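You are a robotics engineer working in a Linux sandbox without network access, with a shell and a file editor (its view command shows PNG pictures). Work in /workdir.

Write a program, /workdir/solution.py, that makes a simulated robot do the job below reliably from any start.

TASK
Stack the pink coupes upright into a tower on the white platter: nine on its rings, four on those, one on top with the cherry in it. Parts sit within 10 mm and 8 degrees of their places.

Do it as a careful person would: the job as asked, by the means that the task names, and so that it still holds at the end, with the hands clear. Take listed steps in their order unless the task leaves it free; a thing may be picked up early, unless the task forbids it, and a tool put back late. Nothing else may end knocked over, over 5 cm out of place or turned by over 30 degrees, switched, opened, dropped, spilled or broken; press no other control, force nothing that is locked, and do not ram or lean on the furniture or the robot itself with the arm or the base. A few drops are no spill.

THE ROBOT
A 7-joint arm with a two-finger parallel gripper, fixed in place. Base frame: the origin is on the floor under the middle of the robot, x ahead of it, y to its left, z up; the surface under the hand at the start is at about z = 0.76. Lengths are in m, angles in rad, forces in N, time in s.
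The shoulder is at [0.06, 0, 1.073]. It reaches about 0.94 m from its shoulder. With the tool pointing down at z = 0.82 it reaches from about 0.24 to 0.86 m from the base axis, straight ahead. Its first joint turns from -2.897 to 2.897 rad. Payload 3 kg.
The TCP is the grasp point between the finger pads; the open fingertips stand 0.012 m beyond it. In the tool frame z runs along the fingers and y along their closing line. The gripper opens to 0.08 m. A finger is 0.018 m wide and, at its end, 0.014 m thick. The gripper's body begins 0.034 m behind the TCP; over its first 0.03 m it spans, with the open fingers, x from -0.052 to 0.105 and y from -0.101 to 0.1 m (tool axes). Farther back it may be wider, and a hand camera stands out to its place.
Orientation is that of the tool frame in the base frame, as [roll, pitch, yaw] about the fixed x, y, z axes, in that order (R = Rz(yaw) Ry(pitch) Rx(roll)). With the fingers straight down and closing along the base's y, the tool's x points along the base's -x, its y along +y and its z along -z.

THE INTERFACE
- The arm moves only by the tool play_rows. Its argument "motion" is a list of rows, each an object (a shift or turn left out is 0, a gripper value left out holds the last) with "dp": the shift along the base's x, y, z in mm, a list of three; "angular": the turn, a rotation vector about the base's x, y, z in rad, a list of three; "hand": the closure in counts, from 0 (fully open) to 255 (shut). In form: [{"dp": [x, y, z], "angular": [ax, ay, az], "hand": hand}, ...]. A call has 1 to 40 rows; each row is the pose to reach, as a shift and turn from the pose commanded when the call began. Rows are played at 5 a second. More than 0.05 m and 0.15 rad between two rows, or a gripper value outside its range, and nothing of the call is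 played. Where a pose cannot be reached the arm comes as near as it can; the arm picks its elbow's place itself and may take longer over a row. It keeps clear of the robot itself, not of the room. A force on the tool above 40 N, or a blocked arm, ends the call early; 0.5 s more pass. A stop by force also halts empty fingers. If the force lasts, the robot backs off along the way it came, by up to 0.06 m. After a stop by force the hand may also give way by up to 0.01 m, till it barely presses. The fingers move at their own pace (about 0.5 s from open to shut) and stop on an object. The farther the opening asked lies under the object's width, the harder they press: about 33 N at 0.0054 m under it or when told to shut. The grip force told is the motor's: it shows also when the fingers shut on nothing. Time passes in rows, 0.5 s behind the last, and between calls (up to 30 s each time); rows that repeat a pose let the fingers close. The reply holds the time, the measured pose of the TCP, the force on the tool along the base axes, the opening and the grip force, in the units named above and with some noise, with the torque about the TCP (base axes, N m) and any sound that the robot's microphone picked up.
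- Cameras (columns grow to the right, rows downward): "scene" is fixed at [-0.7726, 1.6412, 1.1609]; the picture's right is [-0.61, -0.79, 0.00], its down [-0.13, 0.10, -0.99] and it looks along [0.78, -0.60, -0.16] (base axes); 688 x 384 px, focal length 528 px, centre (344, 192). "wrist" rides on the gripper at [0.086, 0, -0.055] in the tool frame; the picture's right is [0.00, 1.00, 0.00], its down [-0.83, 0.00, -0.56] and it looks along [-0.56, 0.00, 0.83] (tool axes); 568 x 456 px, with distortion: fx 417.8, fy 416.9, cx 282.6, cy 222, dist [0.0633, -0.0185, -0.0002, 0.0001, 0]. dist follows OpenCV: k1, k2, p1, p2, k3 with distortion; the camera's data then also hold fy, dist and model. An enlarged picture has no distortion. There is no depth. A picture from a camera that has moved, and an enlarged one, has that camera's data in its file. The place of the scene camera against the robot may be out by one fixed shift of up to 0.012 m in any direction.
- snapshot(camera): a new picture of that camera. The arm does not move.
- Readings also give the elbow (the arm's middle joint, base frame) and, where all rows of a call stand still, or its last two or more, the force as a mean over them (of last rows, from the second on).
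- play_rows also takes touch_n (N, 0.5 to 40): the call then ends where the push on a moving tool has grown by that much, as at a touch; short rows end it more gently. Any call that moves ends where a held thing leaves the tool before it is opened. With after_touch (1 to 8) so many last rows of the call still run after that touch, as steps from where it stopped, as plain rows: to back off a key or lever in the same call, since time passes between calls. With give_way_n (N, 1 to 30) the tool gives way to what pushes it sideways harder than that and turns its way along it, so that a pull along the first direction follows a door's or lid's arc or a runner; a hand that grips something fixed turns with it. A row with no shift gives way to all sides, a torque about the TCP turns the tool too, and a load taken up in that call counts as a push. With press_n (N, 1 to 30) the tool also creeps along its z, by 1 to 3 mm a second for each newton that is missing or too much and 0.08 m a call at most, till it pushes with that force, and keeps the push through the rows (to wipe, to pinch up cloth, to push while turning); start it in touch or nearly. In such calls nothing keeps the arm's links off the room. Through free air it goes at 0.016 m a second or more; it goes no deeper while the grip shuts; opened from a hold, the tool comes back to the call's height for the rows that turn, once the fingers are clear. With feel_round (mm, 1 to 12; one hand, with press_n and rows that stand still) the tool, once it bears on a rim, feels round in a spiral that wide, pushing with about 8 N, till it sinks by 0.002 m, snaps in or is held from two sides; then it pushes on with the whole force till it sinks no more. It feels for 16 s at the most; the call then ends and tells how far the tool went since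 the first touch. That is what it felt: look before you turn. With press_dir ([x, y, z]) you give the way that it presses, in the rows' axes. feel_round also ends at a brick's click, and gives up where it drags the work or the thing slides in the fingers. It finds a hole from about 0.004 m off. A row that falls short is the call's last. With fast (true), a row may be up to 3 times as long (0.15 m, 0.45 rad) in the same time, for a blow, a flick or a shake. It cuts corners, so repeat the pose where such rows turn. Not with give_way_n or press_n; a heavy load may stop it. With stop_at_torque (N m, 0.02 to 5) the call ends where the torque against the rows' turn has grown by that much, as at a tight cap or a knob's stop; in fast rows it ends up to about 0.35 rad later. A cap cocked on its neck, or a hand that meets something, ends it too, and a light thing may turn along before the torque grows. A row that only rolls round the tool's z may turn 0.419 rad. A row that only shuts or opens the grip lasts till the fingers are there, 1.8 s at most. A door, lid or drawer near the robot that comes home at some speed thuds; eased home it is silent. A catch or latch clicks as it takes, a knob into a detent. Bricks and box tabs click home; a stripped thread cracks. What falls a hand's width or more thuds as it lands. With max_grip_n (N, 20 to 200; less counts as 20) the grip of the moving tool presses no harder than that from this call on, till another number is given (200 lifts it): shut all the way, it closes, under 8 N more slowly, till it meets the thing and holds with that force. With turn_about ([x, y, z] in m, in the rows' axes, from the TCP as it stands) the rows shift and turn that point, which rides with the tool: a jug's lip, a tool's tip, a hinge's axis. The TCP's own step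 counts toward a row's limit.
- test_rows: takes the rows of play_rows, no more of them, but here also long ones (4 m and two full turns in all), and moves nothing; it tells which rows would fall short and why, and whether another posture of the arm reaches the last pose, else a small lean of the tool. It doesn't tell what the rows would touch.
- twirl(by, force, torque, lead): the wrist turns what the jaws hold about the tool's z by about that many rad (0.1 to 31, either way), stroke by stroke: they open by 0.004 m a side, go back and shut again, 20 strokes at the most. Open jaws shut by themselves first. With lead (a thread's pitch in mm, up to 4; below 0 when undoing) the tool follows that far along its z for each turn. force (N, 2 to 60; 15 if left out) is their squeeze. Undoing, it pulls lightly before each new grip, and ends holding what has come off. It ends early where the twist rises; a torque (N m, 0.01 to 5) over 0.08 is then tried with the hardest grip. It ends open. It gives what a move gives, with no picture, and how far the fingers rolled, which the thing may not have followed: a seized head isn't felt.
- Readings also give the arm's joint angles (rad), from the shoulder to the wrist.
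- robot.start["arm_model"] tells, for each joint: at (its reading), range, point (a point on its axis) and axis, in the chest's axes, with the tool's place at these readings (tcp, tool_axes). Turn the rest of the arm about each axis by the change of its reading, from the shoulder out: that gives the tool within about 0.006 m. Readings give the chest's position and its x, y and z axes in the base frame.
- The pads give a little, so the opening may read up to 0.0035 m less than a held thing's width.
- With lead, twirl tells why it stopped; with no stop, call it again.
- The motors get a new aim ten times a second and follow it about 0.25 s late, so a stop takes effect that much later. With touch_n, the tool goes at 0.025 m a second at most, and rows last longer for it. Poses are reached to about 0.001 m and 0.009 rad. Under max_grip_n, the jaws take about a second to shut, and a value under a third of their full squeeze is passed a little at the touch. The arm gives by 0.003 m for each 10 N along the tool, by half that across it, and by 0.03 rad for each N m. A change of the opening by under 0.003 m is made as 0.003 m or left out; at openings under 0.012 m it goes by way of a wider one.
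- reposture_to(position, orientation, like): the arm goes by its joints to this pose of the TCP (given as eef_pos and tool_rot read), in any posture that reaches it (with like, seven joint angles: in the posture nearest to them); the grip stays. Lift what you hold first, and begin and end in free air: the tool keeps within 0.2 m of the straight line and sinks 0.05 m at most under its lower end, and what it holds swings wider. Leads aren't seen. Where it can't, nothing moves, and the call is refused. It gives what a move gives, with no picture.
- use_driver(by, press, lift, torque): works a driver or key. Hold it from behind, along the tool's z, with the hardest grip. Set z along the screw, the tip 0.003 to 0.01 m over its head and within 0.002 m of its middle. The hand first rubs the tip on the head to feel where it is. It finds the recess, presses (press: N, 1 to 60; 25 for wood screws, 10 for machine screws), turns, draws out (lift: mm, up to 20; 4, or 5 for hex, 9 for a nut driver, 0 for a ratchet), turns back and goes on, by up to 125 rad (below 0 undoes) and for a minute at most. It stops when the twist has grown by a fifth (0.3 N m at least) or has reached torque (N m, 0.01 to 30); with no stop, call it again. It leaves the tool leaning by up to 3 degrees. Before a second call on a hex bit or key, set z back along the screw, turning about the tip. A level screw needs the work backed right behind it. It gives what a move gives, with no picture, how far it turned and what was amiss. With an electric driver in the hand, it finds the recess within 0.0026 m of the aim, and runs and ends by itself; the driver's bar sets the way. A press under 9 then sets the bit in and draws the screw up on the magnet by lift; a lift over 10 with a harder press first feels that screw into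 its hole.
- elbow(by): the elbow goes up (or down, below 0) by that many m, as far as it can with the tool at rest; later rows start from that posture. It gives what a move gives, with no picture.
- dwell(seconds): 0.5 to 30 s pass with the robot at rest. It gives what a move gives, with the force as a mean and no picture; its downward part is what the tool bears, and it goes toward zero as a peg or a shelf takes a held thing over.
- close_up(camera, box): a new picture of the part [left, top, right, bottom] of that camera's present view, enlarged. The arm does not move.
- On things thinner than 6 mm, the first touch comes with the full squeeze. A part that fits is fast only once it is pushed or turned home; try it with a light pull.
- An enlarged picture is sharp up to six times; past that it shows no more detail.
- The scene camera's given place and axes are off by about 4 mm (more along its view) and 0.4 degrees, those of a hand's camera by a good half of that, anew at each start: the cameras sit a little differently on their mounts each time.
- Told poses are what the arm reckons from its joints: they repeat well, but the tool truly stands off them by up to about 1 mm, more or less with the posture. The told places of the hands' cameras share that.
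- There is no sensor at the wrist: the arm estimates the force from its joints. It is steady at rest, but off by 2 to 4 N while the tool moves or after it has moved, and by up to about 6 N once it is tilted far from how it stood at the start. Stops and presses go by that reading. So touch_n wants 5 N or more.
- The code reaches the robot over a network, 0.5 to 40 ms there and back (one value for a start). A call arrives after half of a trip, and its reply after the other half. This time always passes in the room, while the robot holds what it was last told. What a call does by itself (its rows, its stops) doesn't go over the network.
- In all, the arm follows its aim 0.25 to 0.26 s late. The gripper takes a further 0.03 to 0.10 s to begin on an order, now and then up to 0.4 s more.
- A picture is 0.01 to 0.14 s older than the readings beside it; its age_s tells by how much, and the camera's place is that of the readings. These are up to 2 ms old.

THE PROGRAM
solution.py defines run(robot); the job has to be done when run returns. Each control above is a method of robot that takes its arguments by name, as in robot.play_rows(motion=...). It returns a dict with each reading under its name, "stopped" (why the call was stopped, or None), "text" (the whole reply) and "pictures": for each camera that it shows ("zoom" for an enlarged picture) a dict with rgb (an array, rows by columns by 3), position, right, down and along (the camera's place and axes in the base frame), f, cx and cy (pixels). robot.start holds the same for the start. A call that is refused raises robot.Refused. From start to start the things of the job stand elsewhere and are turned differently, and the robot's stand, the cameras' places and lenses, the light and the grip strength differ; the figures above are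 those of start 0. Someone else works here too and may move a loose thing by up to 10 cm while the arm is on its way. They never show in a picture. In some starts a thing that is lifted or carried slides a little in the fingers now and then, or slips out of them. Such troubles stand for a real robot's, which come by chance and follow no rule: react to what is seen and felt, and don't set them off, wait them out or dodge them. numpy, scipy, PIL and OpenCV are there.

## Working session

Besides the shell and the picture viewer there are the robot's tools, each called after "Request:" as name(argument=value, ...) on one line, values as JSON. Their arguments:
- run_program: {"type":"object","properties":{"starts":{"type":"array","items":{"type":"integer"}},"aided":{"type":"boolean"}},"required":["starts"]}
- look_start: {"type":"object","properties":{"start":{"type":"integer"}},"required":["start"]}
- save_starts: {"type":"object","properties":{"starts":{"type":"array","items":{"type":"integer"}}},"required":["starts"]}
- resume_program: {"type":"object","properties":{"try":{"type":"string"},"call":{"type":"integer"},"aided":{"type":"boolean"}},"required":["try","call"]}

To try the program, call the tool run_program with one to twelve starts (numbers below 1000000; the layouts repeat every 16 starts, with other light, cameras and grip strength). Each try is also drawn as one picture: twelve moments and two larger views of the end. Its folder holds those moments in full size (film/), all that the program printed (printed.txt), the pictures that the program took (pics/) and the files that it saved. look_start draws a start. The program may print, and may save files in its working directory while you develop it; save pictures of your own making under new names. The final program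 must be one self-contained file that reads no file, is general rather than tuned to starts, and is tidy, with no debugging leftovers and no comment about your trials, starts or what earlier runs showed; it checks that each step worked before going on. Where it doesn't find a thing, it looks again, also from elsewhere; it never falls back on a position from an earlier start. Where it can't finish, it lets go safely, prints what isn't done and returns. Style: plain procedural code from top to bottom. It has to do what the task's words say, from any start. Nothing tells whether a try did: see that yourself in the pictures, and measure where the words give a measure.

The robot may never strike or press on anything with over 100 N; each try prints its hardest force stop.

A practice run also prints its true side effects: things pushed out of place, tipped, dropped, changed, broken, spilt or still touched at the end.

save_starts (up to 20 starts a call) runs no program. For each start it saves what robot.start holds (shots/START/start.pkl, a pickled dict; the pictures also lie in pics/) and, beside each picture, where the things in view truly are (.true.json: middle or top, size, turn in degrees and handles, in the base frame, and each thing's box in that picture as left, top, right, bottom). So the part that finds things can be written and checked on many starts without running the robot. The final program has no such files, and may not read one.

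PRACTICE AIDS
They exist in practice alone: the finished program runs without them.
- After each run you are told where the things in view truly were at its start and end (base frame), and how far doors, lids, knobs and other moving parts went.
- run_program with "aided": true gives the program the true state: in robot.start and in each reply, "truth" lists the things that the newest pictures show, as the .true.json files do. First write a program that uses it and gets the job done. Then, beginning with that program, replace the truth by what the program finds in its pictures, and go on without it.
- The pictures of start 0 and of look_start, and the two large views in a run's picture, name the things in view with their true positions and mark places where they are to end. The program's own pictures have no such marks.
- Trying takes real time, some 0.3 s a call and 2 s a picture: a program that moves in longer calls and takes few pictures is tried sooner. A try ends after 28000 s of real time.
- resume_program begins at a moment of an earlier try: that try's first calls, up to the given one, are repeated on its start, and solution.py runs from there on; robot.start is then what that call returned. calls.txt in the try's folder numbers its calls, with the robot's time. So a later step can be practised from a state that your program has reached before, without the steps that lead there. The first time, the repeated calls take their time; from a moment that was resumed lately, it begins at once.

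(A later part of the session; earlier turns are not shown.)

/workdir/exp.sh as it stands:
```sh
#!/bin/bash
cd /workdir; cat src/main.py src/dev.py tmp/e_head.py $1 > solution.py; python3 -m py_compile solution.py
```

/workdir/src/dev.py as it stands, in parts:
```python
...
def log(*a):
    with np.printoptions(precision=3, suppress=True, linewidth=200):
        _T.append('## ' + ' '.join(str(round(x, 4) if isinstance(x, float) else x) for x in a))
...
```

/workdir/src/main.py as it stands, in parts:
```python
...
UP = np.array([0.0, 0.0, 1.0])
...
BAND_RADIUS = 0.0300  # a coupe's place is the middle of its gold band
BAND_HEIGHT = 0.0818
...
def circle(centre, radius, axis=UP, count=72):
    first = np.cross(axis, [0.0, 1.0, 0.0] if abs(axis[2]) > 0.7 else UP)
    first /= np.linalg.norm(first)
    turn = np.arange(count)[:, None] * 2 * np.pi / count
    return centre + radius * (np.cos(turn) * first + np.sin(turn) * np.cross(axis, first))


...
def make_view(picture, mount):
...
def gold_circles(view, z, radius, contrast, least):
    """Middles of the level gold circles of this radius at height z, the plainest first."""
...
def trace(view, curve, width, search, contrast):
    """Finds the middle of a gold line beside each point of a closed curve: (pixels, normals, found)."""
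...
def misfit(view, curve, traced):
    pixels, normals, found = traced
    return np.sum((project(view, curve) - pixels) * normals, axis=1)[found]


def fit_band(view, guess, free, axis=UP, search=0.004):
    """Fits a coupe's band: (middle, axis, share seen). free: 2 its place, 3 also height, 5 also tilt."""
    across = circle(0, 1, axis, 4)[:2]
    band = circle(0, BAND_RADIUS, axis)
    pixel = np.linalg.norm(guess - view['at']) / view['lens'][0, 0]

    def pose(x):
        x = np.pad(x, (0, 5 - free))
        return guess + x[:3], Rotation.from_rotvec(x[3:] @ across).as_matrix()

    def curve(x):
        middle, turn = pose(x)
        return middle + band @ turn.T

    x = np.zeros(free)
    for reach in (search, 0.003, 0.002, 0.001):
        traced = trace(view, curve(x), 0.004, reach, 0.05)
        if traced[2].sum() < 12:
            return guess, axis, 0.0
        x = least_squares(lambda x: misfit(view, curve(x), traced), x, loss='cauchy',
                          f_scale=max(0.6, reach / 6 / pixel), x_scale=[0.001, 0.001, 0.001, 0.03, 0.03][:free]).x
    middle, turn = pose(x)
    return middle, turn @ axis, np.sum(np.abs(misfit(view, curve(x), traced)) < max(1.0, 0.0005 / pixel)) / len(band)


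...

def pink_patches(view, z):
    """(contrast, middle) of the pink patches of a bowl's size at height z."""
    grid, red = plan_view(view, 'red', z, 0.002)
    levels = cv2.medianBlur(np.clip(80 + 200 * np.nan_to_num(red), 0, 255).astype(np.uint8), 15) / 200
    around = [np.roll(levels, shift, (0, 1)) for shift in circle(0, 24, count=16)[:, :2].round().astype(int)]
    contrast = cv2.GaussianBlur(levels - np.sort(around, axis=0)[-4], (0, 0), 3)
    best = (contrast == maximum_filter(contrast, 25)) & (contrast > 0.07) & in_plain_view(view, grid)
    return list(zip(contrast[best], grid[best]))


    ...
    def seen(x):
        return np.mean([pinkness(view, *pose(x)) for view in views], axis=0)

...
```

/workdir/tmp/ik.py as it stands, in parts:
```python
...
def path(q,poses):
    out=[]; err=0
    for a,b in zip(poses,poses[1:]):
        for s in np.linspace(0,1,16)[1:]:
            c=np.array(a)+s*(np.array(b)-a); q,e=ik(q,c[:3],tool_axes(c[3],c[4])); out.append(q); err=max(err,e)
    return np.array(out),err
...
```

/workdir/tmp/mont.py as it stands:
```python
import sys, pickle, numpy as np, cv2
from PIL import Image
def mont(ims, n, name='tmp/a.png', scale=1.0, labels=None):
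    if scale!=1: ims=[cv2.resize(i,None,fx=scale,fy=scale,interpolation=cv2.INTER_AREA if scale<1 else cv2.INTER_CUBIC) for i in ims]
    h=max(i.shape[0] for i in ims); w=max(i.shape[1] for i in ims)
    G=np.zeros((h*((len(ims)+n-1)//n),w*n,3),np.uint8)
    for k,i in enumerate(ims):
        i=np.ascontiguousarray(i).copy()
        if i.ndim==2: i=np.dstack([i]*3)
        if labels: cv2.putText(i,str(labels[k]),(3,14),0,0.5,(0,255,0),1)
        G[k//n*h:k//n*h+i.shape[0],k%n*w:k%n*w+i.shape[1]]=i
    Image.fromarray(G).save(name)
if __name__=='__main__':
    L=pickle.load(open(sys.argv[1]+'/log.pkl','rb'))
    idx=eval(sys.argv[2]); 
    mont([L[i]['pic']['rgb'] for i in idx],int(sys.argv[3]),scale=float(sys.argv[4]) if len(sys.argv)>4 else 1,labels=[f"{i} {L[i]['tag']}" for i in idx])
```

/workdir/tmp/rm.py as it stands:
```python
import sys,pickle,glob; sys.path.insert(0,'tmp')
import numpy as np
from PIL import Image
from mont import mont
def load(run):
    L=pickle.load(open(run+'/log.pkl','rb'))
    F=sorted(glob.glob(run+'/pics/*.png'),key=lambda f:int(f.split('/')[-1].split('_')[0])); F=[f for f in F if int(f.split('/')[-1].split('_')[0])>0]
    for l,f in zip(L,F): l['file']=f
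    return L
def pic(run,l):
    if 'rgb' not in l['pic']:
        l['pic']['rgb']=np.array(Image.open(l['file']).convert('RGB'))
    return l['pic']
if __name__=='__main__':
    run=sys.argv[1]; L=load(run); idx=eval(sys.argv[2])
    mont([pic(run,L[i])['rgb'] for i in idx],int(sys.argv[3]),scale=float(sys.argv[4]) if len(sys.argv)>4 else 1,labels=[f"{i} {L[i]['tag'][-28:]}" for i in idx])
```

Request:
run_program(starts=[20,27,33,35,38,45], aided=true)

```text
start 20: the program ran to its end; ended at 1893 s after 1071 calls; force stops 0; side effects: none; picture: runs/021_start20/film.png
truly, at the start (base frame, m): white platter middle [0.559, -0.304, 0.767], turned -135.0 degrees; pink coupe glass middle [0.764, 0.142, 0.807], turned -138.0 degrees; pink coupe glass middle [0.698, 0.083, 0.807], turned -138.0 degrees; pink coupe glass middle [0.633, 0.024, 0.807], turned -138.0 degrees; pink coupe glass middle [0.567, -0.034, 0.807], turned -138.0 degrees; pink coupe glass middle [0.819, 0.062, 0.807], turned 169.0 degrees; pink coupe glass middle [0.696, -0.047, 0.807], turned -138.0 degrees; pink coupe glass middle [0.631, -0.106, 0.807], turned -138.0 degrees; pink coupe glass middle [0.234, -0.384, 0.807], turned -135.0 degrees; pink coupe glass middle [0.172, -0.446, 0.807], turned -135.0 degrees; pink coupe glass middle [0.11, -0.508, 0.807], turned -135.0 degrees; pink coupe glass middle [0.342, -0.366, 0.807], turned 158.0 degrees; pink coupe glass middle [0.302, -0.452, 0.807], turned -135.0 degrees; pink coupe glass middle [0.24, -0.514, 0.807], turned -135.0 degrees; pink coupe glass middle [0.177, -0.576, 0.807], turned -135.0 degrees; cocktail cherry middle [0.296, -0.322, 0.776], turned -135.0 degrees
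truly, at the end (base frame, m): white platter middle [0.559, -0.304, 0.767], turned -135.0 degrees; pink coupe glass middle [0.56, -0.255, 0.892], turned -150.0 degrees; pink coupe glass middle [0.56, -0.35, 0.892], turned -145.0 degrees; pink coupe glass middle [0.513, -0.35, 0.807], turned -140.0 degrees; pink coupe glass middle [0.605, -0.256, 0.807], turned -134.0 degrees; pink coupe glass middle [0.512, -0.303, 0.892], turned 47.0 degrees; pink coupe glass middle [0.605, -0.302, 0.892], turned -134.0 degrees; pink coupe glass middle [0.512, -0.258, 0.807], turned -128.0 degrees; pink coupe glass middle [0.654, -0.303, 0.807], turned -54.0 degrees; pink coupe glass middle [0.162, -0.423, 0.811], turned -115.0 degrees; pink coupe glass middle [0.56, -0.397, 0.807], turned -50.0 degrees; pink coupe glass middle [0.606, -0.349, 0.807], turned -149.0 degrees; pink coupe glass middle [0.559, -0.304, 0.807], turned -58.0 degrees; pink coupe glass middle [0.559, -0.21, 0.807], turned -53.0 degrees; pink coupe glass middle [0.466, -0.304, 0.807], turned -56.0 degrees; cocktail cherry middle [0.296, -0.322, 0.776], turned -135.0 degrees
A coupe slipped out of the fingers.
A coupe slipped out of the fingers.
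Not done: too many attempts failed. 13 of 14 coupes are stacked, and the cherry is not in the top one.

start 27: the program ran to its end; ended at 672 s after 404 calls; force stops 0; side effects: none; picture: runs/021_start27/film.png
truly, at the start (base frame, m): white platter middle [0.328, 0.588, 0.767], turned -48.0 degrees; pink coupe glass middle [-0.11, 0.798, 0.807], turned -45.0 degrees; pink coupe glass middle [-0.047, 0.736, 0.807], turned -45.0 degrees; pink coupe glass middle [0.015, 0.674, 0.807], turned -45.0 degrees; pink coupe glass middle [0.077, 0.612, 0.807], turned -45.0 degrees; pink coupe glass middle [0.021, 0.804, 0.807], turned -45.0 degrees; pink coupe glass middle [0.083, 0.742, 0.807], turned -45.0 degrees; pink coupe glass middle [0.145, 0.68, 0.807], turned -45.0 degrees; pink coupe glass middle [0.408, 0.281, 0.807], turned -114.0 degrees; pink coupe glass middle [0.486, 0.211, 0.807], turned -44.0 degrees; pink coupe glass middle [0.55, 0.15, 0.807], turned -44.0 degrees; pink coupe glass middle [0.425, 0.402, 0.807], turned -44.0 degrees; pink coupe glass middle [0.489, 0.341, 0.807], turned -44.0 degrees; pink coupe glass middle [0.552, 0.28, 0.807], turned -44.0 degrees; pink coupe glass middle [0.616, 0.219, 0.807], turned -44.0 degrees; cocktail cherry middle [0.359, 0.332, 0.776], turned -44.0 degrees
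truly, at the end (base frame, m): white platter middle [0.328, 0.588, 0.767], turned -48.0 degrees; pink coupe glass middle [0.328, 0.588, 0.976], turned -60.0 degrees; pink coupe glass middle [0.281, 0.59, 0.892], turned -54.0 degrees; pink coupe glass middle [0.324, 0.495, 0.807], turned -51.0 degrees; pink coupe glass middle [0.279, 0.544, 0.807], turned -46.0 degrees; pink coupe glass middle [0.326, 0.542, 0.892], turned -50.0 degrees; pink coupe glass middle [0.375, 0.586, 0.892], turned 19.0 degrees; pink coupe glass middle [0.33, 0.634, 0.892], turned -41.0 degrees; pink coupe glass middle [0.331, 0.682, 0.807], turned -66.0 degrees; pink coupe glass middle [0.376, 0.635, 0.807], turned 33.0 degrees; pink coupe glass middle [0.283, 0.638, 0.807], turned 27.0 degrees; pink coupe glass middle [0.423, 0.588, 0.807], turned 118.0 degrees; pink coupe glass middle [0.327, 0.589, 0.807], turned 29.0 degrees; pink coupe glass middle [0.235, 0.594, 0.807], turned 34.0 degrees; pink coupe glass middle [0.373, 0.541, 0.807], turned 22.0 degrees; cocktail cherry middle [0.329, 0.588, 1.0], turned -28.0 degrees
A coupe slipped out of the fingers.
A coupe slipped out of the fingers.
The tower stands, with the cherry in the top coupe.

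start 33: the program ran to its end; ended at 933 s after 628 calls; force stops 0; side effects: none; picture: runs/021_start33/film.png
truly, at the start (base frame, m): white platter middle [0.562, 0.124, 0.767], turned -91.0 degrees; pink coupe glass middle [0.391, 0.589, 0.807], turned -93.0 degrees; pink coupe glass middle [0.386, 0.501, 0.807], turned -93.0 degrees; pink coupe glass middle [0.381, 0.414, 0.807], turned -93.0 degrees; pink coupe glass middle [0.377, 0.326, 0.807], turned -93.0 degrees; pink coupe glass middle [0.496, 0.535, 0.807], turned 140.0 degrees; pink coupe glass middle [0.474, 0.443, 0.807], turned -17.0 degrees; pink coupe glass middle [0.472, 0.321, 0.807], turned -93.0 degrees; pink coupe glass middle [0.387, -0.156, 0.807], turned -90.0 degrees; pink coupe glass middle [0.387, -0.244, 0.807], turned -90.0 degrees; pink coupe glass middle [0.387, -0.332, 0.807], turned -90.0 degrees; pink coupe glass middle [0.483, -0.068, 0.807], turned -90.0 degrees; pink coupe glass middle [0.483, -0.156, 0.807], turned -90.0 degrees; pink coupe glass middle [0.483, -0.244, 0.807], turned -90.0 degrees; pink coupe glass middle [0.483, -0.332, 0.807], turned -90.0 degrees; cocktail cherry middle [0.376, -0.046, 0.775], turned 18.0 degrees
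truly, at the end (base frame, m): white platter middle [0.562, 0.124, 0.767], turned -91.0 degrees; pink coupe glass middle [0.531, 0.159, 0.892], turned -109.0 degrees; pink coupe glass middle [0.596, 0.16, 0.892], turned -105.0 degrees; pink coupe glass middle [0.496, 0.125, 0.807], turned -101.0 degrees; pink coupe glass middle [0.562, 0.126, 0.807], turned -94.0 degrees; pink coupe glass middle [0.53, 0.092, 0.892], turned 134.0 degrees; pink coupe glass middle [0.594, 0.091, 0.892], turned 2.0 degrees; pink coupe glass middle [0.561, 0.058, 0.807], turned -87.0 degrees; pink coupe glass middle [0.628, 0.189, 0.807], turned -31.0 degrees; pink coupe glass middle [0.629, 0.124, 0.807], turned -9.0 degrees; pink coupe glass middle [0.401, -0.348, 0.811], turned -104.0 degrees; pink coupe glass middle [0.562, 0.191, 0.807], turned -11.0 degrees; pink coupe glass middle [0.627, 0.057, 0.807], turned -11.0 degrees; pink coupe glass middle [0.498, 0.193, 0.807], turned -10.0 degrees; pink coupe glass middle [0.496, 0.06, 0.807], turned -7.0 degrees; cocktail cherry middle [0.376, -0.046, 0.775], turned 18.0 degrees
A coupe slipped out of the fingers.
A coupe slipped out of the fingers.
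Not done: too many attempts failed. 13 of 14 coupes are stacked, and the cherry is not in the top one.

start 35: the program ran to its end; ended at 1653 s after 1039 calls; force stops 0; side effects: none; picture: runs/021_start35/film.png
truly, at the start (base frame, m): white platter middle [0.51, 0.561, 0.767], turned -41.0 degrees; pink coupe glass middle [0.07, 0.768, 0.807], turned -45.0 degrees; pink coupe glass middle [0.132, 0.706, 0.807], turned -45.0 degrees; pink coupe glass middle [0.195, 0.644, 0.807], turned -45.0 degrees; pink coupe glass middle [0.257, 0.582, 0.807], turned -45.0 degrees; pink coupe glass middle [0.147, 0.833, 0.807], turned -65.0 degrees; pink coupe glass middle [0.262, 0.712, 0.807], turned -45.0 degrees; pink coupe glass middle [0.325, 0.65, 0.807], turned -45.0 degrees; pink coupe glass middle [0.599, 0.236, 0.807], turned -44.0 degrees; pink coupe glass middle [0.662, 0.175, 0.807], turned -44.0 degrees; pink coupe glass middle [0.726, 0.114, 0.807], turned -44.0 degrees; pink coupe glass middle [0.581, 0.358, 0.807], turned -6.0 degrees; pink coupe glass middle [0.665, 0.305, 0.807], turned -44.0 degrees; pink coupe glass middle [0.729, 0.245, 0.807], turned -44.0 degrees; pink coupe glass middle [0.792, 0.184, 0.807], turned -44.0 degrees; cocktail cherry middle [0.535, 0.297, 0.776], turned -44.0 degrees
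truly, at the end (base frame, m): white platter middle [0.51, 0.561, 0.767], turned -41.0 degrees; pink coupe glass middle [0.462, 0.559, 0.892], turned 15.0 degrees; pink coupe glass middle [0.467, 0.511, 0.807], turned -36.0 degrees; pink coupe glass middle [0.602, 0.567, 0.807], turned -35.0 degrees; pink coupe glass middle [0.269, 0.561, 0.811], turned -4.0 degrees; pink coupe glass middle [0.513, 0.514, 0.892], turned -55.0 degrees; pink coupe glass middle [0.505, 0.609, 0.892], turned -26.0 degrees; pink coupe glass middle [0.56, 0.518, 0.807], turned -34.0 degrees; pink coupe glass middle [0.504, 0.656, 0.807], turned 42.0 degrees; pink coupe glass middle [0.554, 0.613, 0.807], turned 39.0 degrees; pink coupe glass middle [0.51, 0.562, 0.807], turned 41.0 degrees; pink coupe glass middle [0.46, 0.606, 0.807], turned 53.0 degrees; pink coupe glass middle [0.417, 0.556, 0.807], turned 38.0 degrees; pink coupe glass middle [0.516, 0.47, 0.807], turned 43.0 degrees; pink coupe glass middle [0.556, 0.566, 0.892], turned 36.0 degrees; cocktail cherry middle [0.535, 0.297, 0.776], turned -44.0 degrees
A coupe slipped out of the fingers.
A coupe slipped out of the fingers.
A coupe slipped out of the fingers.
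Not done: too many attempts failed. 13 of 14 coupes are stacked, and the cherry is not in the top one.

start 38: the program ran to its end; ended at 891 s after 600 calls; force stops 0; side effects: none; picture: runs/021_start38/film.png
truly, at the start (base frame, m): white platter middle [0.339, 0.453, 0.767], turned -45.0 degrees; pink coupe glass middle [-0.108, 0.658, 0.807], turned -48.0 degrees; pink coupe glass middle [-0.066, 0.582, 0.807], turned -153.0 degrees; pink coupe glass middle [0.01, 0.528, 0.807], turned -48.0 degrees; pink coupe glass middle [0.07, 0.463, 0.807], turned -48.0 degrees; pink coupe glass middle [-0.041, 0.703, 0.807], turned 48.0 degrees; pink coupe glass middle [0.066, 0.6, 0.807], turned 91.0 degrees; pink coupe glass middle [0.141, 0.528, 0.807], turned -48.0 degrees; pink coupe glass middle [0.423, 0.13, 0.807], turned -47.0 degrees; pink coupe glass middle [0.483, 0.066, 0.807], turned -47.0 degrees; pink coupe glass middle [0.543, 0.002, 0.807], turned -47.0 degrees; pink coupe glass middle [0.432, 0.26, 0.807], turned -47.0 degrees; pink coupe glass middle [0.493, 0.196, 0.807], turned -47.0 degrees; pink coupe glass middle [0.553, 0.132, 0.807], turned -47.0 degrees; pink coupe glass middle [0.613, 0.068, 0.807], turned -47.0 degrees; cocktail cherry middle [0.344, 0.2, 0.775], turned -53.0 degrees
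truly, at the end (base frame, m): white platter middle [0.339, 0.453, 0.767], turned -45.0 degrees; pink coupe glass middle [0.292, 0.453, 0.892], turned -37.0 degrees; pink coupe glass middle [0.339, 0.501, 0.892], turned -165.0 degrees; pink coupe glass middle [0.386, 0.405, 0.807], turned -52.0 degrees; pink coupe glass middle [0.247, 0.452, 0.807], turned 26.0 degrees; pink coupe glass middle [0.339, 0.408, 0.892], turned 40.0 degrees; pink coupe glass middle [0.386, 0.453, 0.892], turned 91.0 degrees; pink coupe glass middle [0.293, 0.407, 0.807], turned -39.0 degrees; pink coupe glass middle [0.34, 0.545, 0.807], turned 34.0 degrees; pink coupe glass middle [0.386, 0.5, 0.807], turned -24.0 degrees; pink coupe glass middle [0.34, 0.455, 0.807], turned 43.0 degrees; pink coupe glass middle [0.292, 0.498, 0.807], turned 33.0 degrees; pink coupe glass middle [0.432, 0.452, 0.807], turned 34.0 degrees; pink coupe glass middle [0.557, 0.154, 0.811], turned 13.0 degrees; pink coupe glass middle [0.339, 0.361, 0.807], turned 36.0 degrees; cocktail cherry middle [0.344, 0.2, 0.775], turned -53.0 degrees
A coupe slipped out of the fingers.
A coupe slipped out of the fingers.
Not done: too many attempts failed. 13 of 14 coupes are stacked, and the cherry is not in the top one.

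start 45: the program ran to its end; ended at 1360 s after 742 calls; force stops 0; side effects: none; picture: runs/021_start45/film.png
truly, at the start (base frame, m): white platter middle [0.303, 0.563, 0.767], turned -47.0 degrees; pink coupe glass middle [-0.104, 0.809, 0.807], turned -45.0 degrees; pink coupe glass middle [-0.041, 0.747, 0.807], turned -45.0 degrees; pink coupe glass middle [0.021, 0.685, 0.807], turned -45.0 degrees; pink coupe glass middle [0.084, 0.623, 0.807], turned -45.0 degrees; pink coupe glass middle [0.008, 0.838, 0.807], turned -178.0 degrees; pink coupe glass middle [0.089, 0.754, 0.807], turned -45.0 degrees; pink coupe glass middle [0.151, 0.692, 0.807], turned -45.0 degrees; pink coupe glass middle [0.412, 0.274, 0.807], turned -65.0 degrees; pink coupe glass middle [0.475, 0.197, 0.807], turned -45.0 degrees; pink coupe glass middle [0.537, 0.135, 0.807], turned -45.0 degrees; pink coupe glass middle [0.416, 0.389, 0.807], turned -45.0 degrees; pink coupe glass middle [0.479, 0.327, 0.807], turned -45.0 degrees; pink coupe glass middle [0.542, 0.266, 0.807], turned -45.0 degrees; pink coupe glass middle [0.605, 0.204, 0.807], turned -45.0 degrees; cocktail cherry middle [0.37, 0.333, 0.775], turned 10.0 degrees
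truly, at the end (base frame, m): white platter middle [0.303, 0.563, 0.767], turned -47.0 degrees; pink coupe glass middle [0.063, 0.714, 0.807], turned -179.0 degrees; pink coupe glass middle [0.35, 0.562, 0.892], turned -54.0 degrees; pink coupe glass middle [0.299, 0.47, 0.807], turned -53.0 degrees; pink coupe glass middle [0.255, 0.518, 0.807], turned -45.0 degrees; pink coupe glass middle [0.302, 0.464, 0.889], turned 175.0 degrees; pink coupe glass middle [0.257, 0.566, 0.892], turned -45.0 degrees; pink coupe glass middle [0.303, 0.612, 0.892], turned -41.0 degrees; pink coupe glass middle [0.307, 0.656, 0.807], turned -15.0 degrees; pink coupe glass middle [0.353, 0.61, 0.807], turned 33.0 degrees; pink coupe glass middle [0.259, 0.614, 0.807], turned 27.0 degrees; pink coupe glass middle [0.397, 0.561, 0.807], turned -35.0 degrees; pink coupe glass middle [0.303, 0.564, 0.807], turned 35.0 degrees; pink coupe glass middle [0.21, 0.568, 0.807], turned 35.0 degrees; pink coupe glass middle [0.348, 0.515, 0.807], turned -22.0 degrees; cocktail cherry middle [0.37, 0.333, 0.775], turned 10.0 degrees
A coupe slipped out of the fingers.
A coupe slipped out of the fingers.
Not done: too many attempts failed. 12 of 14 coupes are stacked, and the cherry is not in the top one.
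```

```bash
cd /workdir; python3 - <<'E'
import sys; sys.path.insert(0,'tmp')
from rm import *
from collections import Counter
for s in (20,27,33,35,38,45):
    run=f'runs/021_start{s}'; L=load(run); seen=set(); out=[]
    for i,l in enumerate(L):
        if l['tag'].startswith('held_band'): continue
        for t in l['truth'] or []:
            k=tuple(np.round(np.array(t['centre'])*100))
            if 'coupe' in t['name'] and t['tilt']>3 and k not in seen: seen.add(k); out.append((i,t['centre'],t['tilt']))
    print(s,len(L),out[:5],len(out))
    print('   ',Counter(' '.join(l.split()[1:3])[:10] if l.split()[1].isupper() else l.split()[1] for l in open(run+'/log.txt') if l.startswith('##')).most_common())
E
grep -n "^## \|STOP" runs/021_start45/log.txt | grep -v "placed [0-8] " | sed -E 's/ q\[[^]]*\]//' | cut -c1-140 | head -30
```

```text
20 442 [(20, [0.162, -0.423, 0.811], 9), (90, [0.757, -0.001, 0.794], 87), (112, [0.681, -0.015, 0.794], 87)] 3
    [('placed', 13), ('STRAIGHTEN', 5), ('lying', 3), ('TEST DROP', 2), ('LOST', 2), ('stem', 1)]
27 112 [] 0
    [('placed', 14), ('TEST DROP', 2), ('LOST', 2), ('centre', 2), ('cherry', 1), ('in', 1)]
33 181 [(46, [0.401, -0.348, 0.811], 8)] 1
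    [('placed', 13), ('STRAIGHTEN', 3), ('TEST DROP', 2), ('LOST', 2)]
35 409 [(19, [0.269, 0.561, 0.811], 10)] 1
    [('placed', 13), ('LOST', 3), ('TEST DROP', 2)]
38 186 [(57, [0.557, 0.154, 0.811], 8)] 1
    [('placed', 13), ('TEST DROP', 2), ('LOST', 2), ('STRAIGHTEN', 2)]
45 227 [(93, [-0.09, 0.728, 0.791], 91), (99, [0.302, 0.466, 0.89], 10), (198, [0.071, 0.741, 0.794], 87), (207, [0.301, 0.465, 0.889], 11)] 4
    [('placed', 12), ('PUT BACK', 5), ('TEST DROP', 2), ('LOST', 2), ('lying', 2), ('stem', 1)]
176:## TEST DROP
177:## LOST
273:## placed 9 [-1.251  1.633 -0.034] 1
296:## placed 10 [ 0.056  0.579 -0.068] 1
319:## placed 11 [ 0.433  0.488 -0.079] 1
344:## TEST DROP
345:## LOST
594:## lying [(array([-0.087,  0.772,  0.792]), array([ 0.052,  0.999, -0.003]), array([0.127, 0.224, 0.129])), (array([-0.09 ,  0.702,  0.7
600:## stem 0.0071 22.6
614:## lying [(array([0.049, 0.727, 0.797]), array([-0.865, -0.498,  0.054]), array([0.152, 0.22 , 0.251]))]
625:606 set_down<stand_up<right_coupe t1078.1 p[0.0609, 0.7209, 0.8431] F[0.6, 0.8, 0.6] w0.0615 g16.4 STOP stopped in row 15: the force on 
647:628 place_coupe<place_coupe<carry_coupe t1121.1 p[0.3014, 0.5162, 0.9329] F[-1.1, 0.7, -0.1] w0.0617 g16.4 STOP stopped in row 8: the fo
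648:## PUT BACK
674:654 place_coupe<place_coupe<carry_coupe t1174.6 p[0.302, 0.5172, 0.9332] F[-0.5, 0.3, 0.8] w0.0617 g16.0 STOP stopped in row 8: the forc
675:## PUT BACK
701:680 place_coupe<place_coupe<carry_coupe t1228.2 p[0.3016, 0.5162, 0.9332] F[-1.2, 0.1, 0.4] w0.0617 g16.4 STOP stopped in row 7: the for
702:## PUT BACK
728:706 place_coupe<place_coupe<carry_coupe t1282.0 p[0.3014, 0.5169, 0.9328] F[-0.3, -1.1, 0.1] w0.0617 g16.3 STOP stopped in row 7: the fo
729:## PUT BACK
755:732 place_coupe<place_coupe<carry_coupe t1335.9 p[0.3016, 0.5162, 0.9324] F[-0.6, -0.4, -1.3] w0.0617 g16.0 STOP stopped in row 9: the f
756:## PUT BACK
```

```bash
cd /workdir; sed -n '330,356p' runs/021_start45/log.txt | sed -E 's/ q\[[^]]*\]//' | cut -c1-130; python3 - <<'E'
import sys; sys.path.insert(0,'tmp')
from rm import *
out=[];lab=[]
for s,idx in ((38,[-2,-1]),(20,[-2]),(45,[98,99,100])):
    run=f'runs/021_start{s}'; L=load(run)
    for i in idx: out.append(pic(run,L[i])['rgb']); lab.append(f"{s} {i} {L[i]['tag'][:24]}")
mont(out,3,scale=.7,labels=lab)
E
tail -12 runs/021_start38/log.txt | sed -E 's/ q\[[^]]*\]//' | cut -c1-130
```

```text
316 travel<go_to<look_from t520.2 p[-0.1008, 0.802, 0.9011] F[-0.4, 0.8, -0.9] w0.0739 g0.1  
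317 travel<go_to<look_from t521.7 p[-0.0965, 0.7784, 0.9475] F[0.0, 0.1, -2.3] w0.0739 g0.1  
318 pic 90 look_from<look_at_coupe<stack_coupe
319 set_opening<take_coupe<carry_coupe t522.9 p[-0.0966, 0.7783, 0.9473] F[0.1, -0.1, -2.4] w0.0739 g0.1  
320 travel<go_to<look_from t524.4 p[-0.1023, 0.8074, 0.8999] F[-0.5, 0.0, -1.2] w0.0739 g0.0  
321 travel<go_to<look_from t525.5 p[-0.1033, 0.8079, 0.8931] F[0.4, 0.5, -0.9] w0.0739 g0.2  
322 pic 91 look_from<take_coupe<carry_coupe
323 take_coupe<carry_coupe<stack_coupe t529.2 p[-0.1024, 0.8095, 0.8428] F[0.6, -0.4, -0.4] w0.0739 g0.1  
324 pic 92 take_coupe<carry_coupe<stack_coupe
325 set_opening<take_coupe<carry_coupe t530.6 p[-0.1026, 0.8095, 0.8429] F[0.4, -0.6, -0.5] w0.0611 g18.5  
326 place_coupe<carry_coupe<stack_coupe t532.7 p[-0.1023, 0.8093, 0.8925] F[0.2, -0.4, -2.5] w0.0611 g18.3  
327 place_coupe<carry_coupe<stack_coupe t533.8 p[-0.1027, 0.8094, 0.8928] F[-0.3, -0.6, -2.8] w0.0611 g18.4  
328 place_coupe<carry_coupe<stack_coupe t535.2 p[-0.1021, 0.8071, 0.8927] F[-1.4, 1.2, -1.6] w0.0611 g18.4  
329 set_opening<place_coupe<carry_coupe t536.4 p[-0.1021, 0.8071, 0.8927] F[-1.5, 1.3, -1.0] w0.08 g0.1  
## TEST DROP
## LOST
330 set_opening<back_off<put_back t537.3 p[-0.1021, 0.8071, 0.8927] F[-1.4, 1.4, -0.9] w0.0739 g0.0  
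331 back_off<put_back<carry_coupe t539.0 p[-0.1017, 0.8052, 0.9225] F[-1.2, 1.0, -1.1] w0.0739 g0.0  
332 travel<go_to<look_from t540.6 p[-0.0967, 0.7779, 0.9481] F[-0.7, -0.5, -0.1] w0.0739 g0.2  
333 pic 93 look_from<look_at_coupe<stack_coupe
334 travel<go_to<look_from t542.6 p[0.0105, 0.8056, 0.9469] F[-1.4, -0.8, -1.7] w0.0739 g0.0  
335 pic 94 look_from<look_at_coupe<stack_coupe
336 set_opening<take_coupe<carry_coupe t543.7 p[0.0107, 0.8057, 0.9472] F[-1.5, -0.7, -1.8] w0.0739 g0.1  
337 travel<go_to<look_from t545.3 p[0.0084, 0.8371, 0.9007] F[-1.2, -0.7, 0.2] w0.0739 g0.1  
338 travel<go_to<look_from t546.4 p[0.0085, 0.8359, 0.8927] F[-0.6, -1.1, -0.6] w0.0739 g0.1  
339 pic 95 look_from<take_coupe<carry_coupe
340 take_coupe<carry_coupe<stack_coupe t550.1 p[0.0086, 0.8393, 0.842] F[-0.7, -0.8, 1.0] w0.0739 g0.0  
589 travel<go_to<look_from t878.6 p[0.5606, 0.1534, 0.9001] F[0.0, 1.2, 1.2] w0.0742 g0.1  
590 travel<go_to<look_from t879.7 p[0.5612, 0.1533, 0.8926] F[-0.4, -0.2, 1.3] w0.0742 g0.0  
591 pic 183 look_from<take_coupe<carry_coupe
592 travel<go_to<look_from t881.0 p[0.5613, 0.1536, 0.9014] F[1.6, 0.1, -1.1] w0.0742 g0.1  
593 travel<go_to<look_from t882.5 p[0.5324, 0.1449, 0.9474] F[-1.3, -0.3, -1.8] w0.0742 g0.0  
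594 pic 184 look_from<look_at_coupe<stack_coupe
595 set_opening<take_coupe<carry_coupe t883.6 p[0.5325, 0.145, 0.9473] F[-1.0, -0.2, -1.5] w0.0742 g0.1  
596 travel<go_to<look_from t885.1 p[0.5603, 0.153, 0.9003] F[-2.2, -0.8, 2.1] w0.0742 g0.1  
597 travel<go_to<look_from t886.2 p[0.5618, 0.154, 0.8938] F[-0.9, -2.3, 2.1] w0.0742 g0.1  
598 pic 185 look_from<take_coupe<carry_coupe
599 travel t887.4 p[0.5615, 0.1539, 0.9003] F[-1.7, 0.9, -0.4] w0.0742 g0.1  
600 travel t890.7 p[0.4236, 0.1114, 1.1628] F[0.3, -0.4, -2.0] w0.0742 g0.1  
```

View /workdir/tmp/a.png

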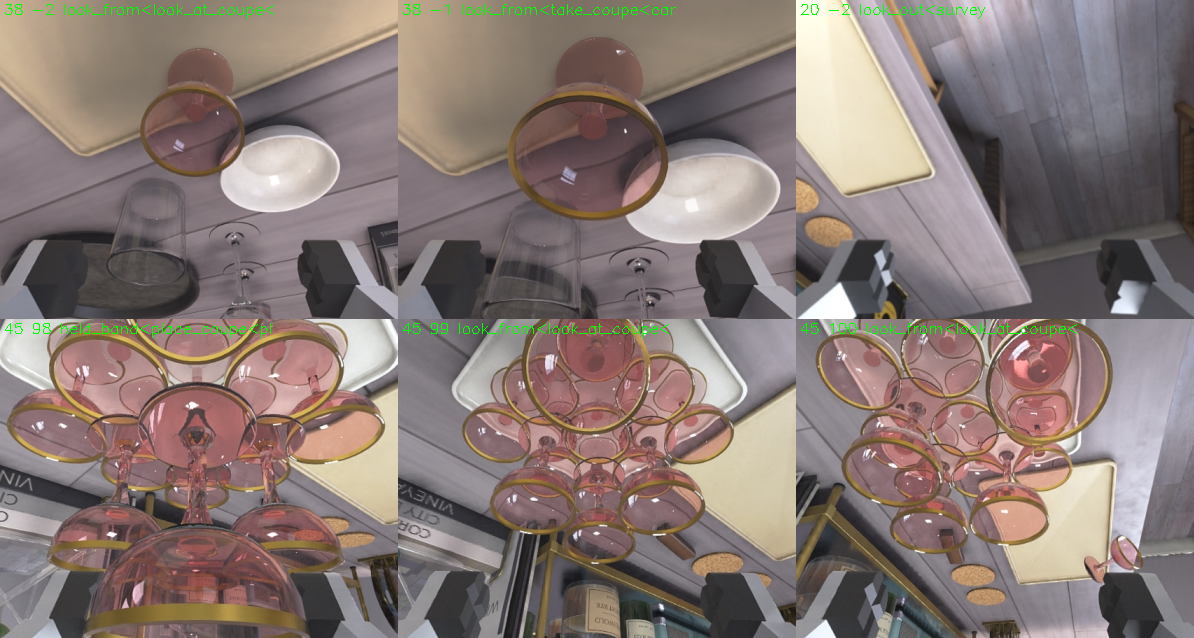

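```bash
cd /workdir && sed -n '/^34[3-9] /p;/^35[0-7] /p' runs/021_start45/log.txt | cut -c1-200; python3 - <<'E'
import sys; sys.path.insert(0,'tmp')
from rm import *
L=load('runs/021_start45')
for i in (96,97,98,99):
    print(i,L[i]['n'],[(t['centre'],t['tilt']) for t in L[i]['truth'] if 'coupe' in t['name'] and (abs(t['centre'][0]-.3)<.02 and t['centre'][1]<.53 or i==96)][:3])
E
```

```text
343 travel<place_coupe<place_coupe t554.5 p[0.0085, 0.839, 0.95] F[0.5, 0.1, -2.0] w0.0615 g16.0 q[1.62, 0.93, 0.02, 1.06, -0.02, 0.81, 0.01]  
344 travel<place_coupe<place_coupe t559.2 p[0.3004, 0.4888, 1.0346] F[-0.6, 0.7, -1.8] w0.0615 g16.1 q[1.18, -0.09, -0.08, 2.38, 0.27, 0.55, -0.65]  
345 pic 97 held_band<place_coupe<place_coupe
346 travel<place_coupe<place_coupe t560.7 p[0.3004, 0.5009, 1.0348] F[0.8, -1.0, -1.2] w0.0615 g16.2 q[1.2, -0.08, -0.08, 2.4, 0.39, 0.44, -0.74]  
347 place_coupe<place_coupe<carry_coupe t564.7 p[0.2997, 0.5005, 0.9641] F[-0.1, -1.6, -0.8] w0.0615 g16.5 q[1.21, 0.07, -0.05, 2.42, 0.62, 0.29, -0.94]  
348 pic 98 held_band<place_coupe<place_coupe
349 place_coupe<place_coupe<carry_coupe t568.7 p[0.2984, 0.4639, 0.9423] F[0.7, -0.1, -1.3] w0.0615 g16.4 q[1.18, 0.04, -0.02, 2.52, 0.87, 0.22, -1.19]  
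350 place_coupe<place_coupe<carry_coupe t571.2 p[0.2991, 0.4638, 0.9345] F[-0.1, -0.6, -0.7] w0.0615 g15.9 q[1.17, 0.06, -0.02, 2.51, 0.92, 0.22, -1.25]  
351 set_opening<back_off<place_coupe t572.4 p[0.2992, 0.4638, 0.9347] F[0.3, -0.6, 0.4] w0.0737 g0.1 q[1.17, 0.06, -0.02, 2.51, 0.92, 0.22, -1.25]  
352 back_off<place_coupe<place_coupe t574.1 p[0.2984, 0.4498, 0.9613] F[0.9, -0.4, -0.6] w0.0735 g0.0 q[1.16, -0.04, -0.03, 2.56, 0.78, 0.25, -1.12]  
353 travel<go_to<look_from t575.4 p[0.299, 0.4497, 0.9844] F[-0.5, -1.8, -1.9] w0.0735 g0.0 q[1.13, -0.1, -0.02, 2.56, 0.68, 0.31, -1.03]  
354 travel<go_to<look_from t577.2 p[0.3001, 0.4863, 1.0319] F[-1.5, 0.0, -1.2] w0.0735 g0.0 q[1.04, -0.05, 0.06, 2.29, 0.12, 0.72, -0.52]  
355 pic 99 look_from<look_at_coupe<coupe_at
356 travel<go_to<look_from t579.9 p[0.3174, 0.4906, 1.0326] F[-1.0, 0.3, -1.5] w0.0735 g0.1 q[1.01, 0.02, 0.04, 2.18, 0.24, 0.87, -1.23]  
357 pic 100 look_from<look_at_coupe<coupe_at
96 341 [([-0.09, 0.728, 0.791], 91), ([0.35, 0.562, 0.892], 0), ([0.3, 0.47, 0.807], 0)]
97 345 [([0.3, 0.47, 0.807], 0), ([0.3, 0.488, 1.0], 0)]
98 348 [([0.3, 0.47, 0.807], 0), ([0.3, 0.503, 0.929], 5)]
99 355 [([0.299, 0.47, 0.807], 0), ([0.302, 0.466, 0.89], 10)]
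```

```bash
cd /workdir
cat > tmp/hb0.py <<'E'
import sys; sys.path.insert(0,'tmp'); sys.path.insert(0,'src')
from rm import *
from main import *
from multiprocessing import Pool
def pose(l): return np.array(l['r']['eef_pos']),Rotation.from_euler('xyz',l['r']['tool_rot']).as_matrix()
def one(run):
    L=load(run); out=[]
    for i,l in enumerate(L[:-2]):
        if not (l['tag'].startswith('take_coupe') and L[i+1]['tag'].startswith('held_band')): continue
        p,A=pose(l); v0=make_view(pic(run,L[i-1]),l['mount']); v1=make_view(pic(run,l),l['mount'])
        found,_,sh=fit_band(v0,p-.006*A[:,2],3); bt,ax,sh1=fit_band(v1,found,5)
        if sh<.5: continue
        rec=dict(run=run,i=i,middle=(found-p)@A,up=UP@A,between=(bt-p)@A,axis=ax@A,sh1=sh1,H=[])
        for j in (i+1,i+2):
            if L[j]['tag'].startswith('held_band'):
                pj,Aj=pose(L[j]); v=make_view(pic(run,L[j]),l['mount'])
                m,a,s=fit_band(v,pj+Aj@rec['middle'],5,Aj@rec['axis']); rec['H'].append((j,(m-pj)@Aj,a@Aj,s))
        out.append(rec)
        for j in range(i-1,i+3): L[j]['pic'].pop('rgb',None)
    return out
if __name__=='__main__':
    runs=[r for r in sorted(glob.glob('runs/01[78]*')+glob.glob('runs/021*')) if r!='runs/018_start20']
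    R=sum(Pool(2).map(one,runs),[]); pickle.dump(R,open('tmp/hb.pkl','wb'))
    np.set_printoptions(precision=1,suppress=True,linewidth=200)
    pit=lambda a:np.degrees(np.arctan2(-a[0],-a[2]))
    T=np.array([[pit(r['up']),*((h[1]-r['middle'])*1000),pit(h[2])-pit(r['up']),np.degrees(h[2][1]),h[3]*100,pit(r['axis'])-pit(r['up']),r['sh1']*100] for r in R for h in r['H']])
    for lean in (0,5,10,15,20,25,30):
        S=T[np.abs(T[:,0]-lean)<2.5]
        if len(S): print(lean,len(S),'mean',S[:,1:].mean(0),'\n   sd',S[:,1:].std(0),'\n   min',S[:,1:].min(0),'max',S[:,1:].max(0))
E
OMP_NUM_THREADS=1 timeout 570 python3 tmp/hb0.py; python3 tmp/rm.py runs/021_start45 "[96,97,98]" 3 0.8
```

```text
10 536 mean [-0.1 -0.   0.5  0.9  0.  52.1  0.6 52.7] 
   sd [0.7 0.9 0.6 0.5 0.4 4.3 0.6 5.3] 
   min [-1.9 -2.5 -1.2 -0.4 -1.2 41.7 -1.6 41.7] max [ 2.4  2.3  2.4  2.6  1.4 62.5  2.4 66.7]
15 8 mean [-0.4  0.1  0.9  0.6 -0.  55.9  0.7 54.9] 
   sd [ 0.2  0.5  0.5  0.5  0.2 10.1  0.5  9.7] 
   min [-0.6 -0.5  0.1  0.1 -0.3 44.4  0.  44.4] max [ 0.1  1.   1.8  1.3  0.3 68.1  1.2 65.3]
20 14 mean [-2.4 -0.2  1.6  0.9 -0.1 63.1  0.4 62.5] 
   sd [ 5.2  0.4  4.4  2.1  0.2  8.8  0.3 12.7] 
   min [-15.2  -0.9  -0.8  -0.3  -0.3  45.8   0.1  38.9] max [ 0.   0.5 12.5  6.1  0.3 79.2  0.8 77.8]
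```

View /workdir/tmp/a.png

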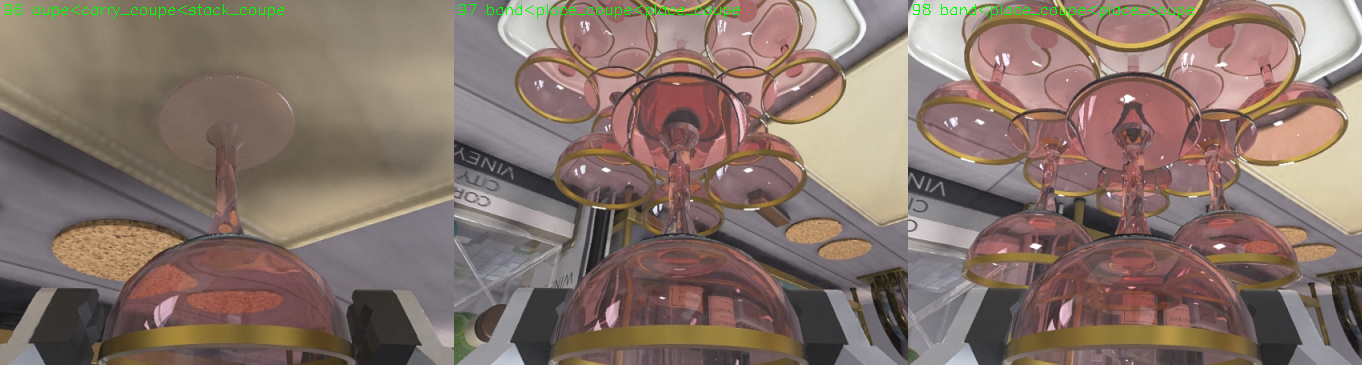

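```bash
cd /workdir && python3 - <<'E'
s=open('src/main.py').read()
def rep(a,b):
    global s
    assert s.count(a)==1,(s.count(a),a)
    s=s.replace(a,b)
def between(a,b,new):
    global s
    i=s.index(a); j=s.index(b,i); s=s[:i]+new+s[j:]
between("def fit_band(","def pink_patches(",'''def fit_band(view, guess, free, axis=UP, trust=0.0):
    """Fits a coupe's band: (middle, axis, share seen). free: 2 its place, 3 also height, 5 also tilt.

    trust holds the fit near the guess in whatever way the picture leaves it open.
    """
    across = circle(0, 1, axis, 4)[:2]
    band = circle(0, BAND_RADIUS, axis)
    pixel = np.linalg.norm(guess - view['at']) / view['lens'][0, 0]

    def pose(x):
        x = np.pad(x, (0, 5 - free)) * pixel
        return guess + x[:3], Rotation.from_rotvec(x[3:] @ across / BAND_RADIUS).as_matrix()

    def curve(x):
        middle, turn = pose(x)
        return middle + band @ turn.T

    def errors(x):
        off, scale = misfit(view, curve(x), traced), max(0.6, reach / 6 / pixel)
        return np.append(np.sign(off) * scale * np.sqrt(np.log1p((off / scale) ** 2)), trust * x)

    x = np.zeros(free)
    for reach in (0.004, 0.003, 0.002, 0.001):
        traced = trace(view, curve(x), 0.004, reach, 0.05)
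        if traced[2].sum() < 12:
            return guess, axis, 0.0
        x = least_squares(errors, x, xtol=1e-3, ftol=1e-4).x
    middle, turn = pose(x)
    return middle, turn @ axis, np.sum(np.abs(misfit(view, curve(x), traced)) < max(1.0, 0.0005 / pixel)) / len(band)


def standing_coupes(view, floor):
    """Places of the coupes that stand at this level, upright or a little askew."""
    found = []
    for guess in gold_circles(view, floor + BAND_HEIGHT, BAND_RADIUS, 0.1, 0.33):
        place, _, share = fit_band(view, guess, 2)
        free_place, axis, free_share = fit_band(view, place, 5, trust=0.05)
        if max(share, free_share - 0.1) > 0.38 and abs(free_place[2] - place[2]) < 0.015 and axis[2] > 0.93:
            found.append(place if free_share < share + 0.2 else free_place)
    return found


''')
open('src/main.py','w').write(s)
E
cat > tmp/hb.py <<'E'
import sys; sys.path.insert(0,'tmp'); sys.path.insert(0,'src')
from rm import *
from main import *
from multiprocessing import Pool
def pose(l): return np.array(l['r']['eef_pos']),Rotation.from_euler('xyz',l['r']['tool_rot']).as_matrix()
pit=lambda a:np.degrees(np.arctan2(-a[0],-a[2]))
R=pickle.load(open('tmp/hb.pkl','rb'))
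R=[r for k,r in enumerate(R) if k%4==0 or pit(r['up'])>12]
TR=(0.3,0.6,1.0)
def one(r):
    run=r['run']; L=load(run); out=[]
    i=r['i']; p,A=pose(L[i]); v0=make_view(pic(run,L[i-1]),L[i]['mount'])
    f,a,s=fit_band(v0,p+A@r['middle'],5,trust=.05); top=[np.degrees(np.arccos(a[2])),*((f-p-A@r['middle'])*1000),s*100]
    for j in [i]+[h[0] for h in r['H']]:
        pj,Aj=pose(L[j]); v=make_view(pic(run,L[j]),L[j]['mount']); row=[pit(r['up'])]
        for t in TR:
            m,a,s=fit_band(v,pj+Aj@r['middle'],5,Aj@r['up'],t); row+=[*(((m-pj)@Aj-r['middle'])*1000),pit(a@Aj)-pit(r['up']),s*100]
        # pretended slides: the guess is 4 mm higher / 6 degrees off
        m,a,s=fit_band(v,pj+Aj@(r['middle']-[0,0,.004]),5,Aj@r['up'],.6); row+=[np.linalg.norm((m-pj)@Aj-r['middle']+[0,0,.004])*1000,pit(a@Aj)-pit(r['up']),s*100]
        u=Rotation.from_rotvec([0,.1,0]).apply(r['up']); m,a,s=fit_band(v,pj+Aj@r['middle'],5,Aj@u,.6); row+=[np.linalg.norm((m-pj)@Aj-r['middle'])*1000,pit(a@Aj)-pit(u),s*100]
        out.append(row)
    return out,top
if __name__=='__main__':
    np.set_printoptions(precision=1,suppress=True,linewidth=220)
    O=Pool(2).map(one,R); T=np.array(sum([o[0] for o in O],[])); P=np.array([o[1] for o in O])
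    print('top view tilt,dxyz,share: mean',P.mean(0),'sd',P.std(0),'max',np.abs(P).max(0))
    for lean in (10,15,20):
        S=T[np.abs(T[:,0]-lean)<2.5][:,1:]
        print(lean,len(S)); print(np.array([S.mean(0),S.std(0),S.min(0),S.max(0)]))
E
OMP_NUM_THREADS=1 timeout 570 python3 tmp/hb.py
```

```text
top view tilt,dxyz,share: mean [ 0.9  0.3  0.6 -0.8 90.9] sd [0.4 0.4 0.7 0.6 4.5] max [  1.6   1.8   2.    1.9 100. ]
10 201
[[-0.1 -0.   0.5  0.8 51.7 -0.   0.   0.3  0.6 50.4  0.   0.   0.2  0.3 47.2  2.2 -2.2 36.2  1.  -3.8 47.2]
 [ 0.5  0.7  0.4  0.4  5.   0.3  0.7  0.3  0.3  5.4  0.2  0.5  0.2  0.3  6.9  0.2  0.4  3.5  0.4  0.5  5. ]
 [-1.2 -2.1 -0.8 -0.4 40.3 -0.8 -1.9 -0.6 -0.2 37.5 -0.5 -1.3 -0.7 -0.6 22.2  1.6 -3.7 26.4  0.2 -5.2 37.5]
 [ 1.4  2.2  1.6  1.9 63.9  0.9  2.   1.1  1.2 63.9  0.6  1.2  1.   1.1 63.9  3.1 -0.9 45.8  2.3 -2.4 61.1]]
15 12
[[-0.3  0.1  0.8  0.5 55.2  0.   0.   0.4  0.2 53.5  0.1  0.1  0.3  0.1 52.7  2.8 -1.4 40.2  0.8 -4.4 53.7]
 [ 0.3  0.4  0.4  0.4  9.8  0.2  0.4  0.2  0.2 11.4  0.1  0.3  0.2  0.2 11.9  0.5  1.4  9.5  0.4  0.6 10. ]
 [-0.8 -0.4  0.1  0.1 43.1 -0.3 -0.5 -0.  -0.1 38.9 -0.2 -0.3 -0.1 -0.2 34.7  2.2 -3.  27.8  0.1 -5.2 38.9]
 [ 0.2  1.   1.4  1.1 68.1  0.3  0.9  0.7  0.6 69.4  0.3  0.8  0.7  0.3 66.7  3.8  0.5 54.2  1.5 -3.5 66.7]]
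20 21
[[-0.1 -0.2 -0.1  0.2 62.  -0.1 -0.1 -0.1  0.2 62.1 -0.1 -0.1 -0.1  0.2 62.   3.1 -0.1 54.8  0.6 -5.1 61. ]
 [ 0.4  0.4  0.4  0.3 11.9  0.2  0.2  0.3  0.2 12.1  0.2  0.2  0.3  0.2 11.9  0.5  1.  12.1  0.3  0.7 12.3]
 [-0.8 -1.1 -0.8 -0.2 36.1 -0.7 -0.6 -0.9 -0.2 34.7 -0.6 -0.5 -0.9 -0.2 36.1  2.2 -2.5 29.2  0.1 -5.7 34.7]
 [ 0.7  0.5  0.5  0.8 77.8  0.3  0.4  0.2  0.5 77.8  0.2  0.3  0.3  0.5 79.2  3.6  0.8 72.2  1.1 -3.4 77.8]]
```

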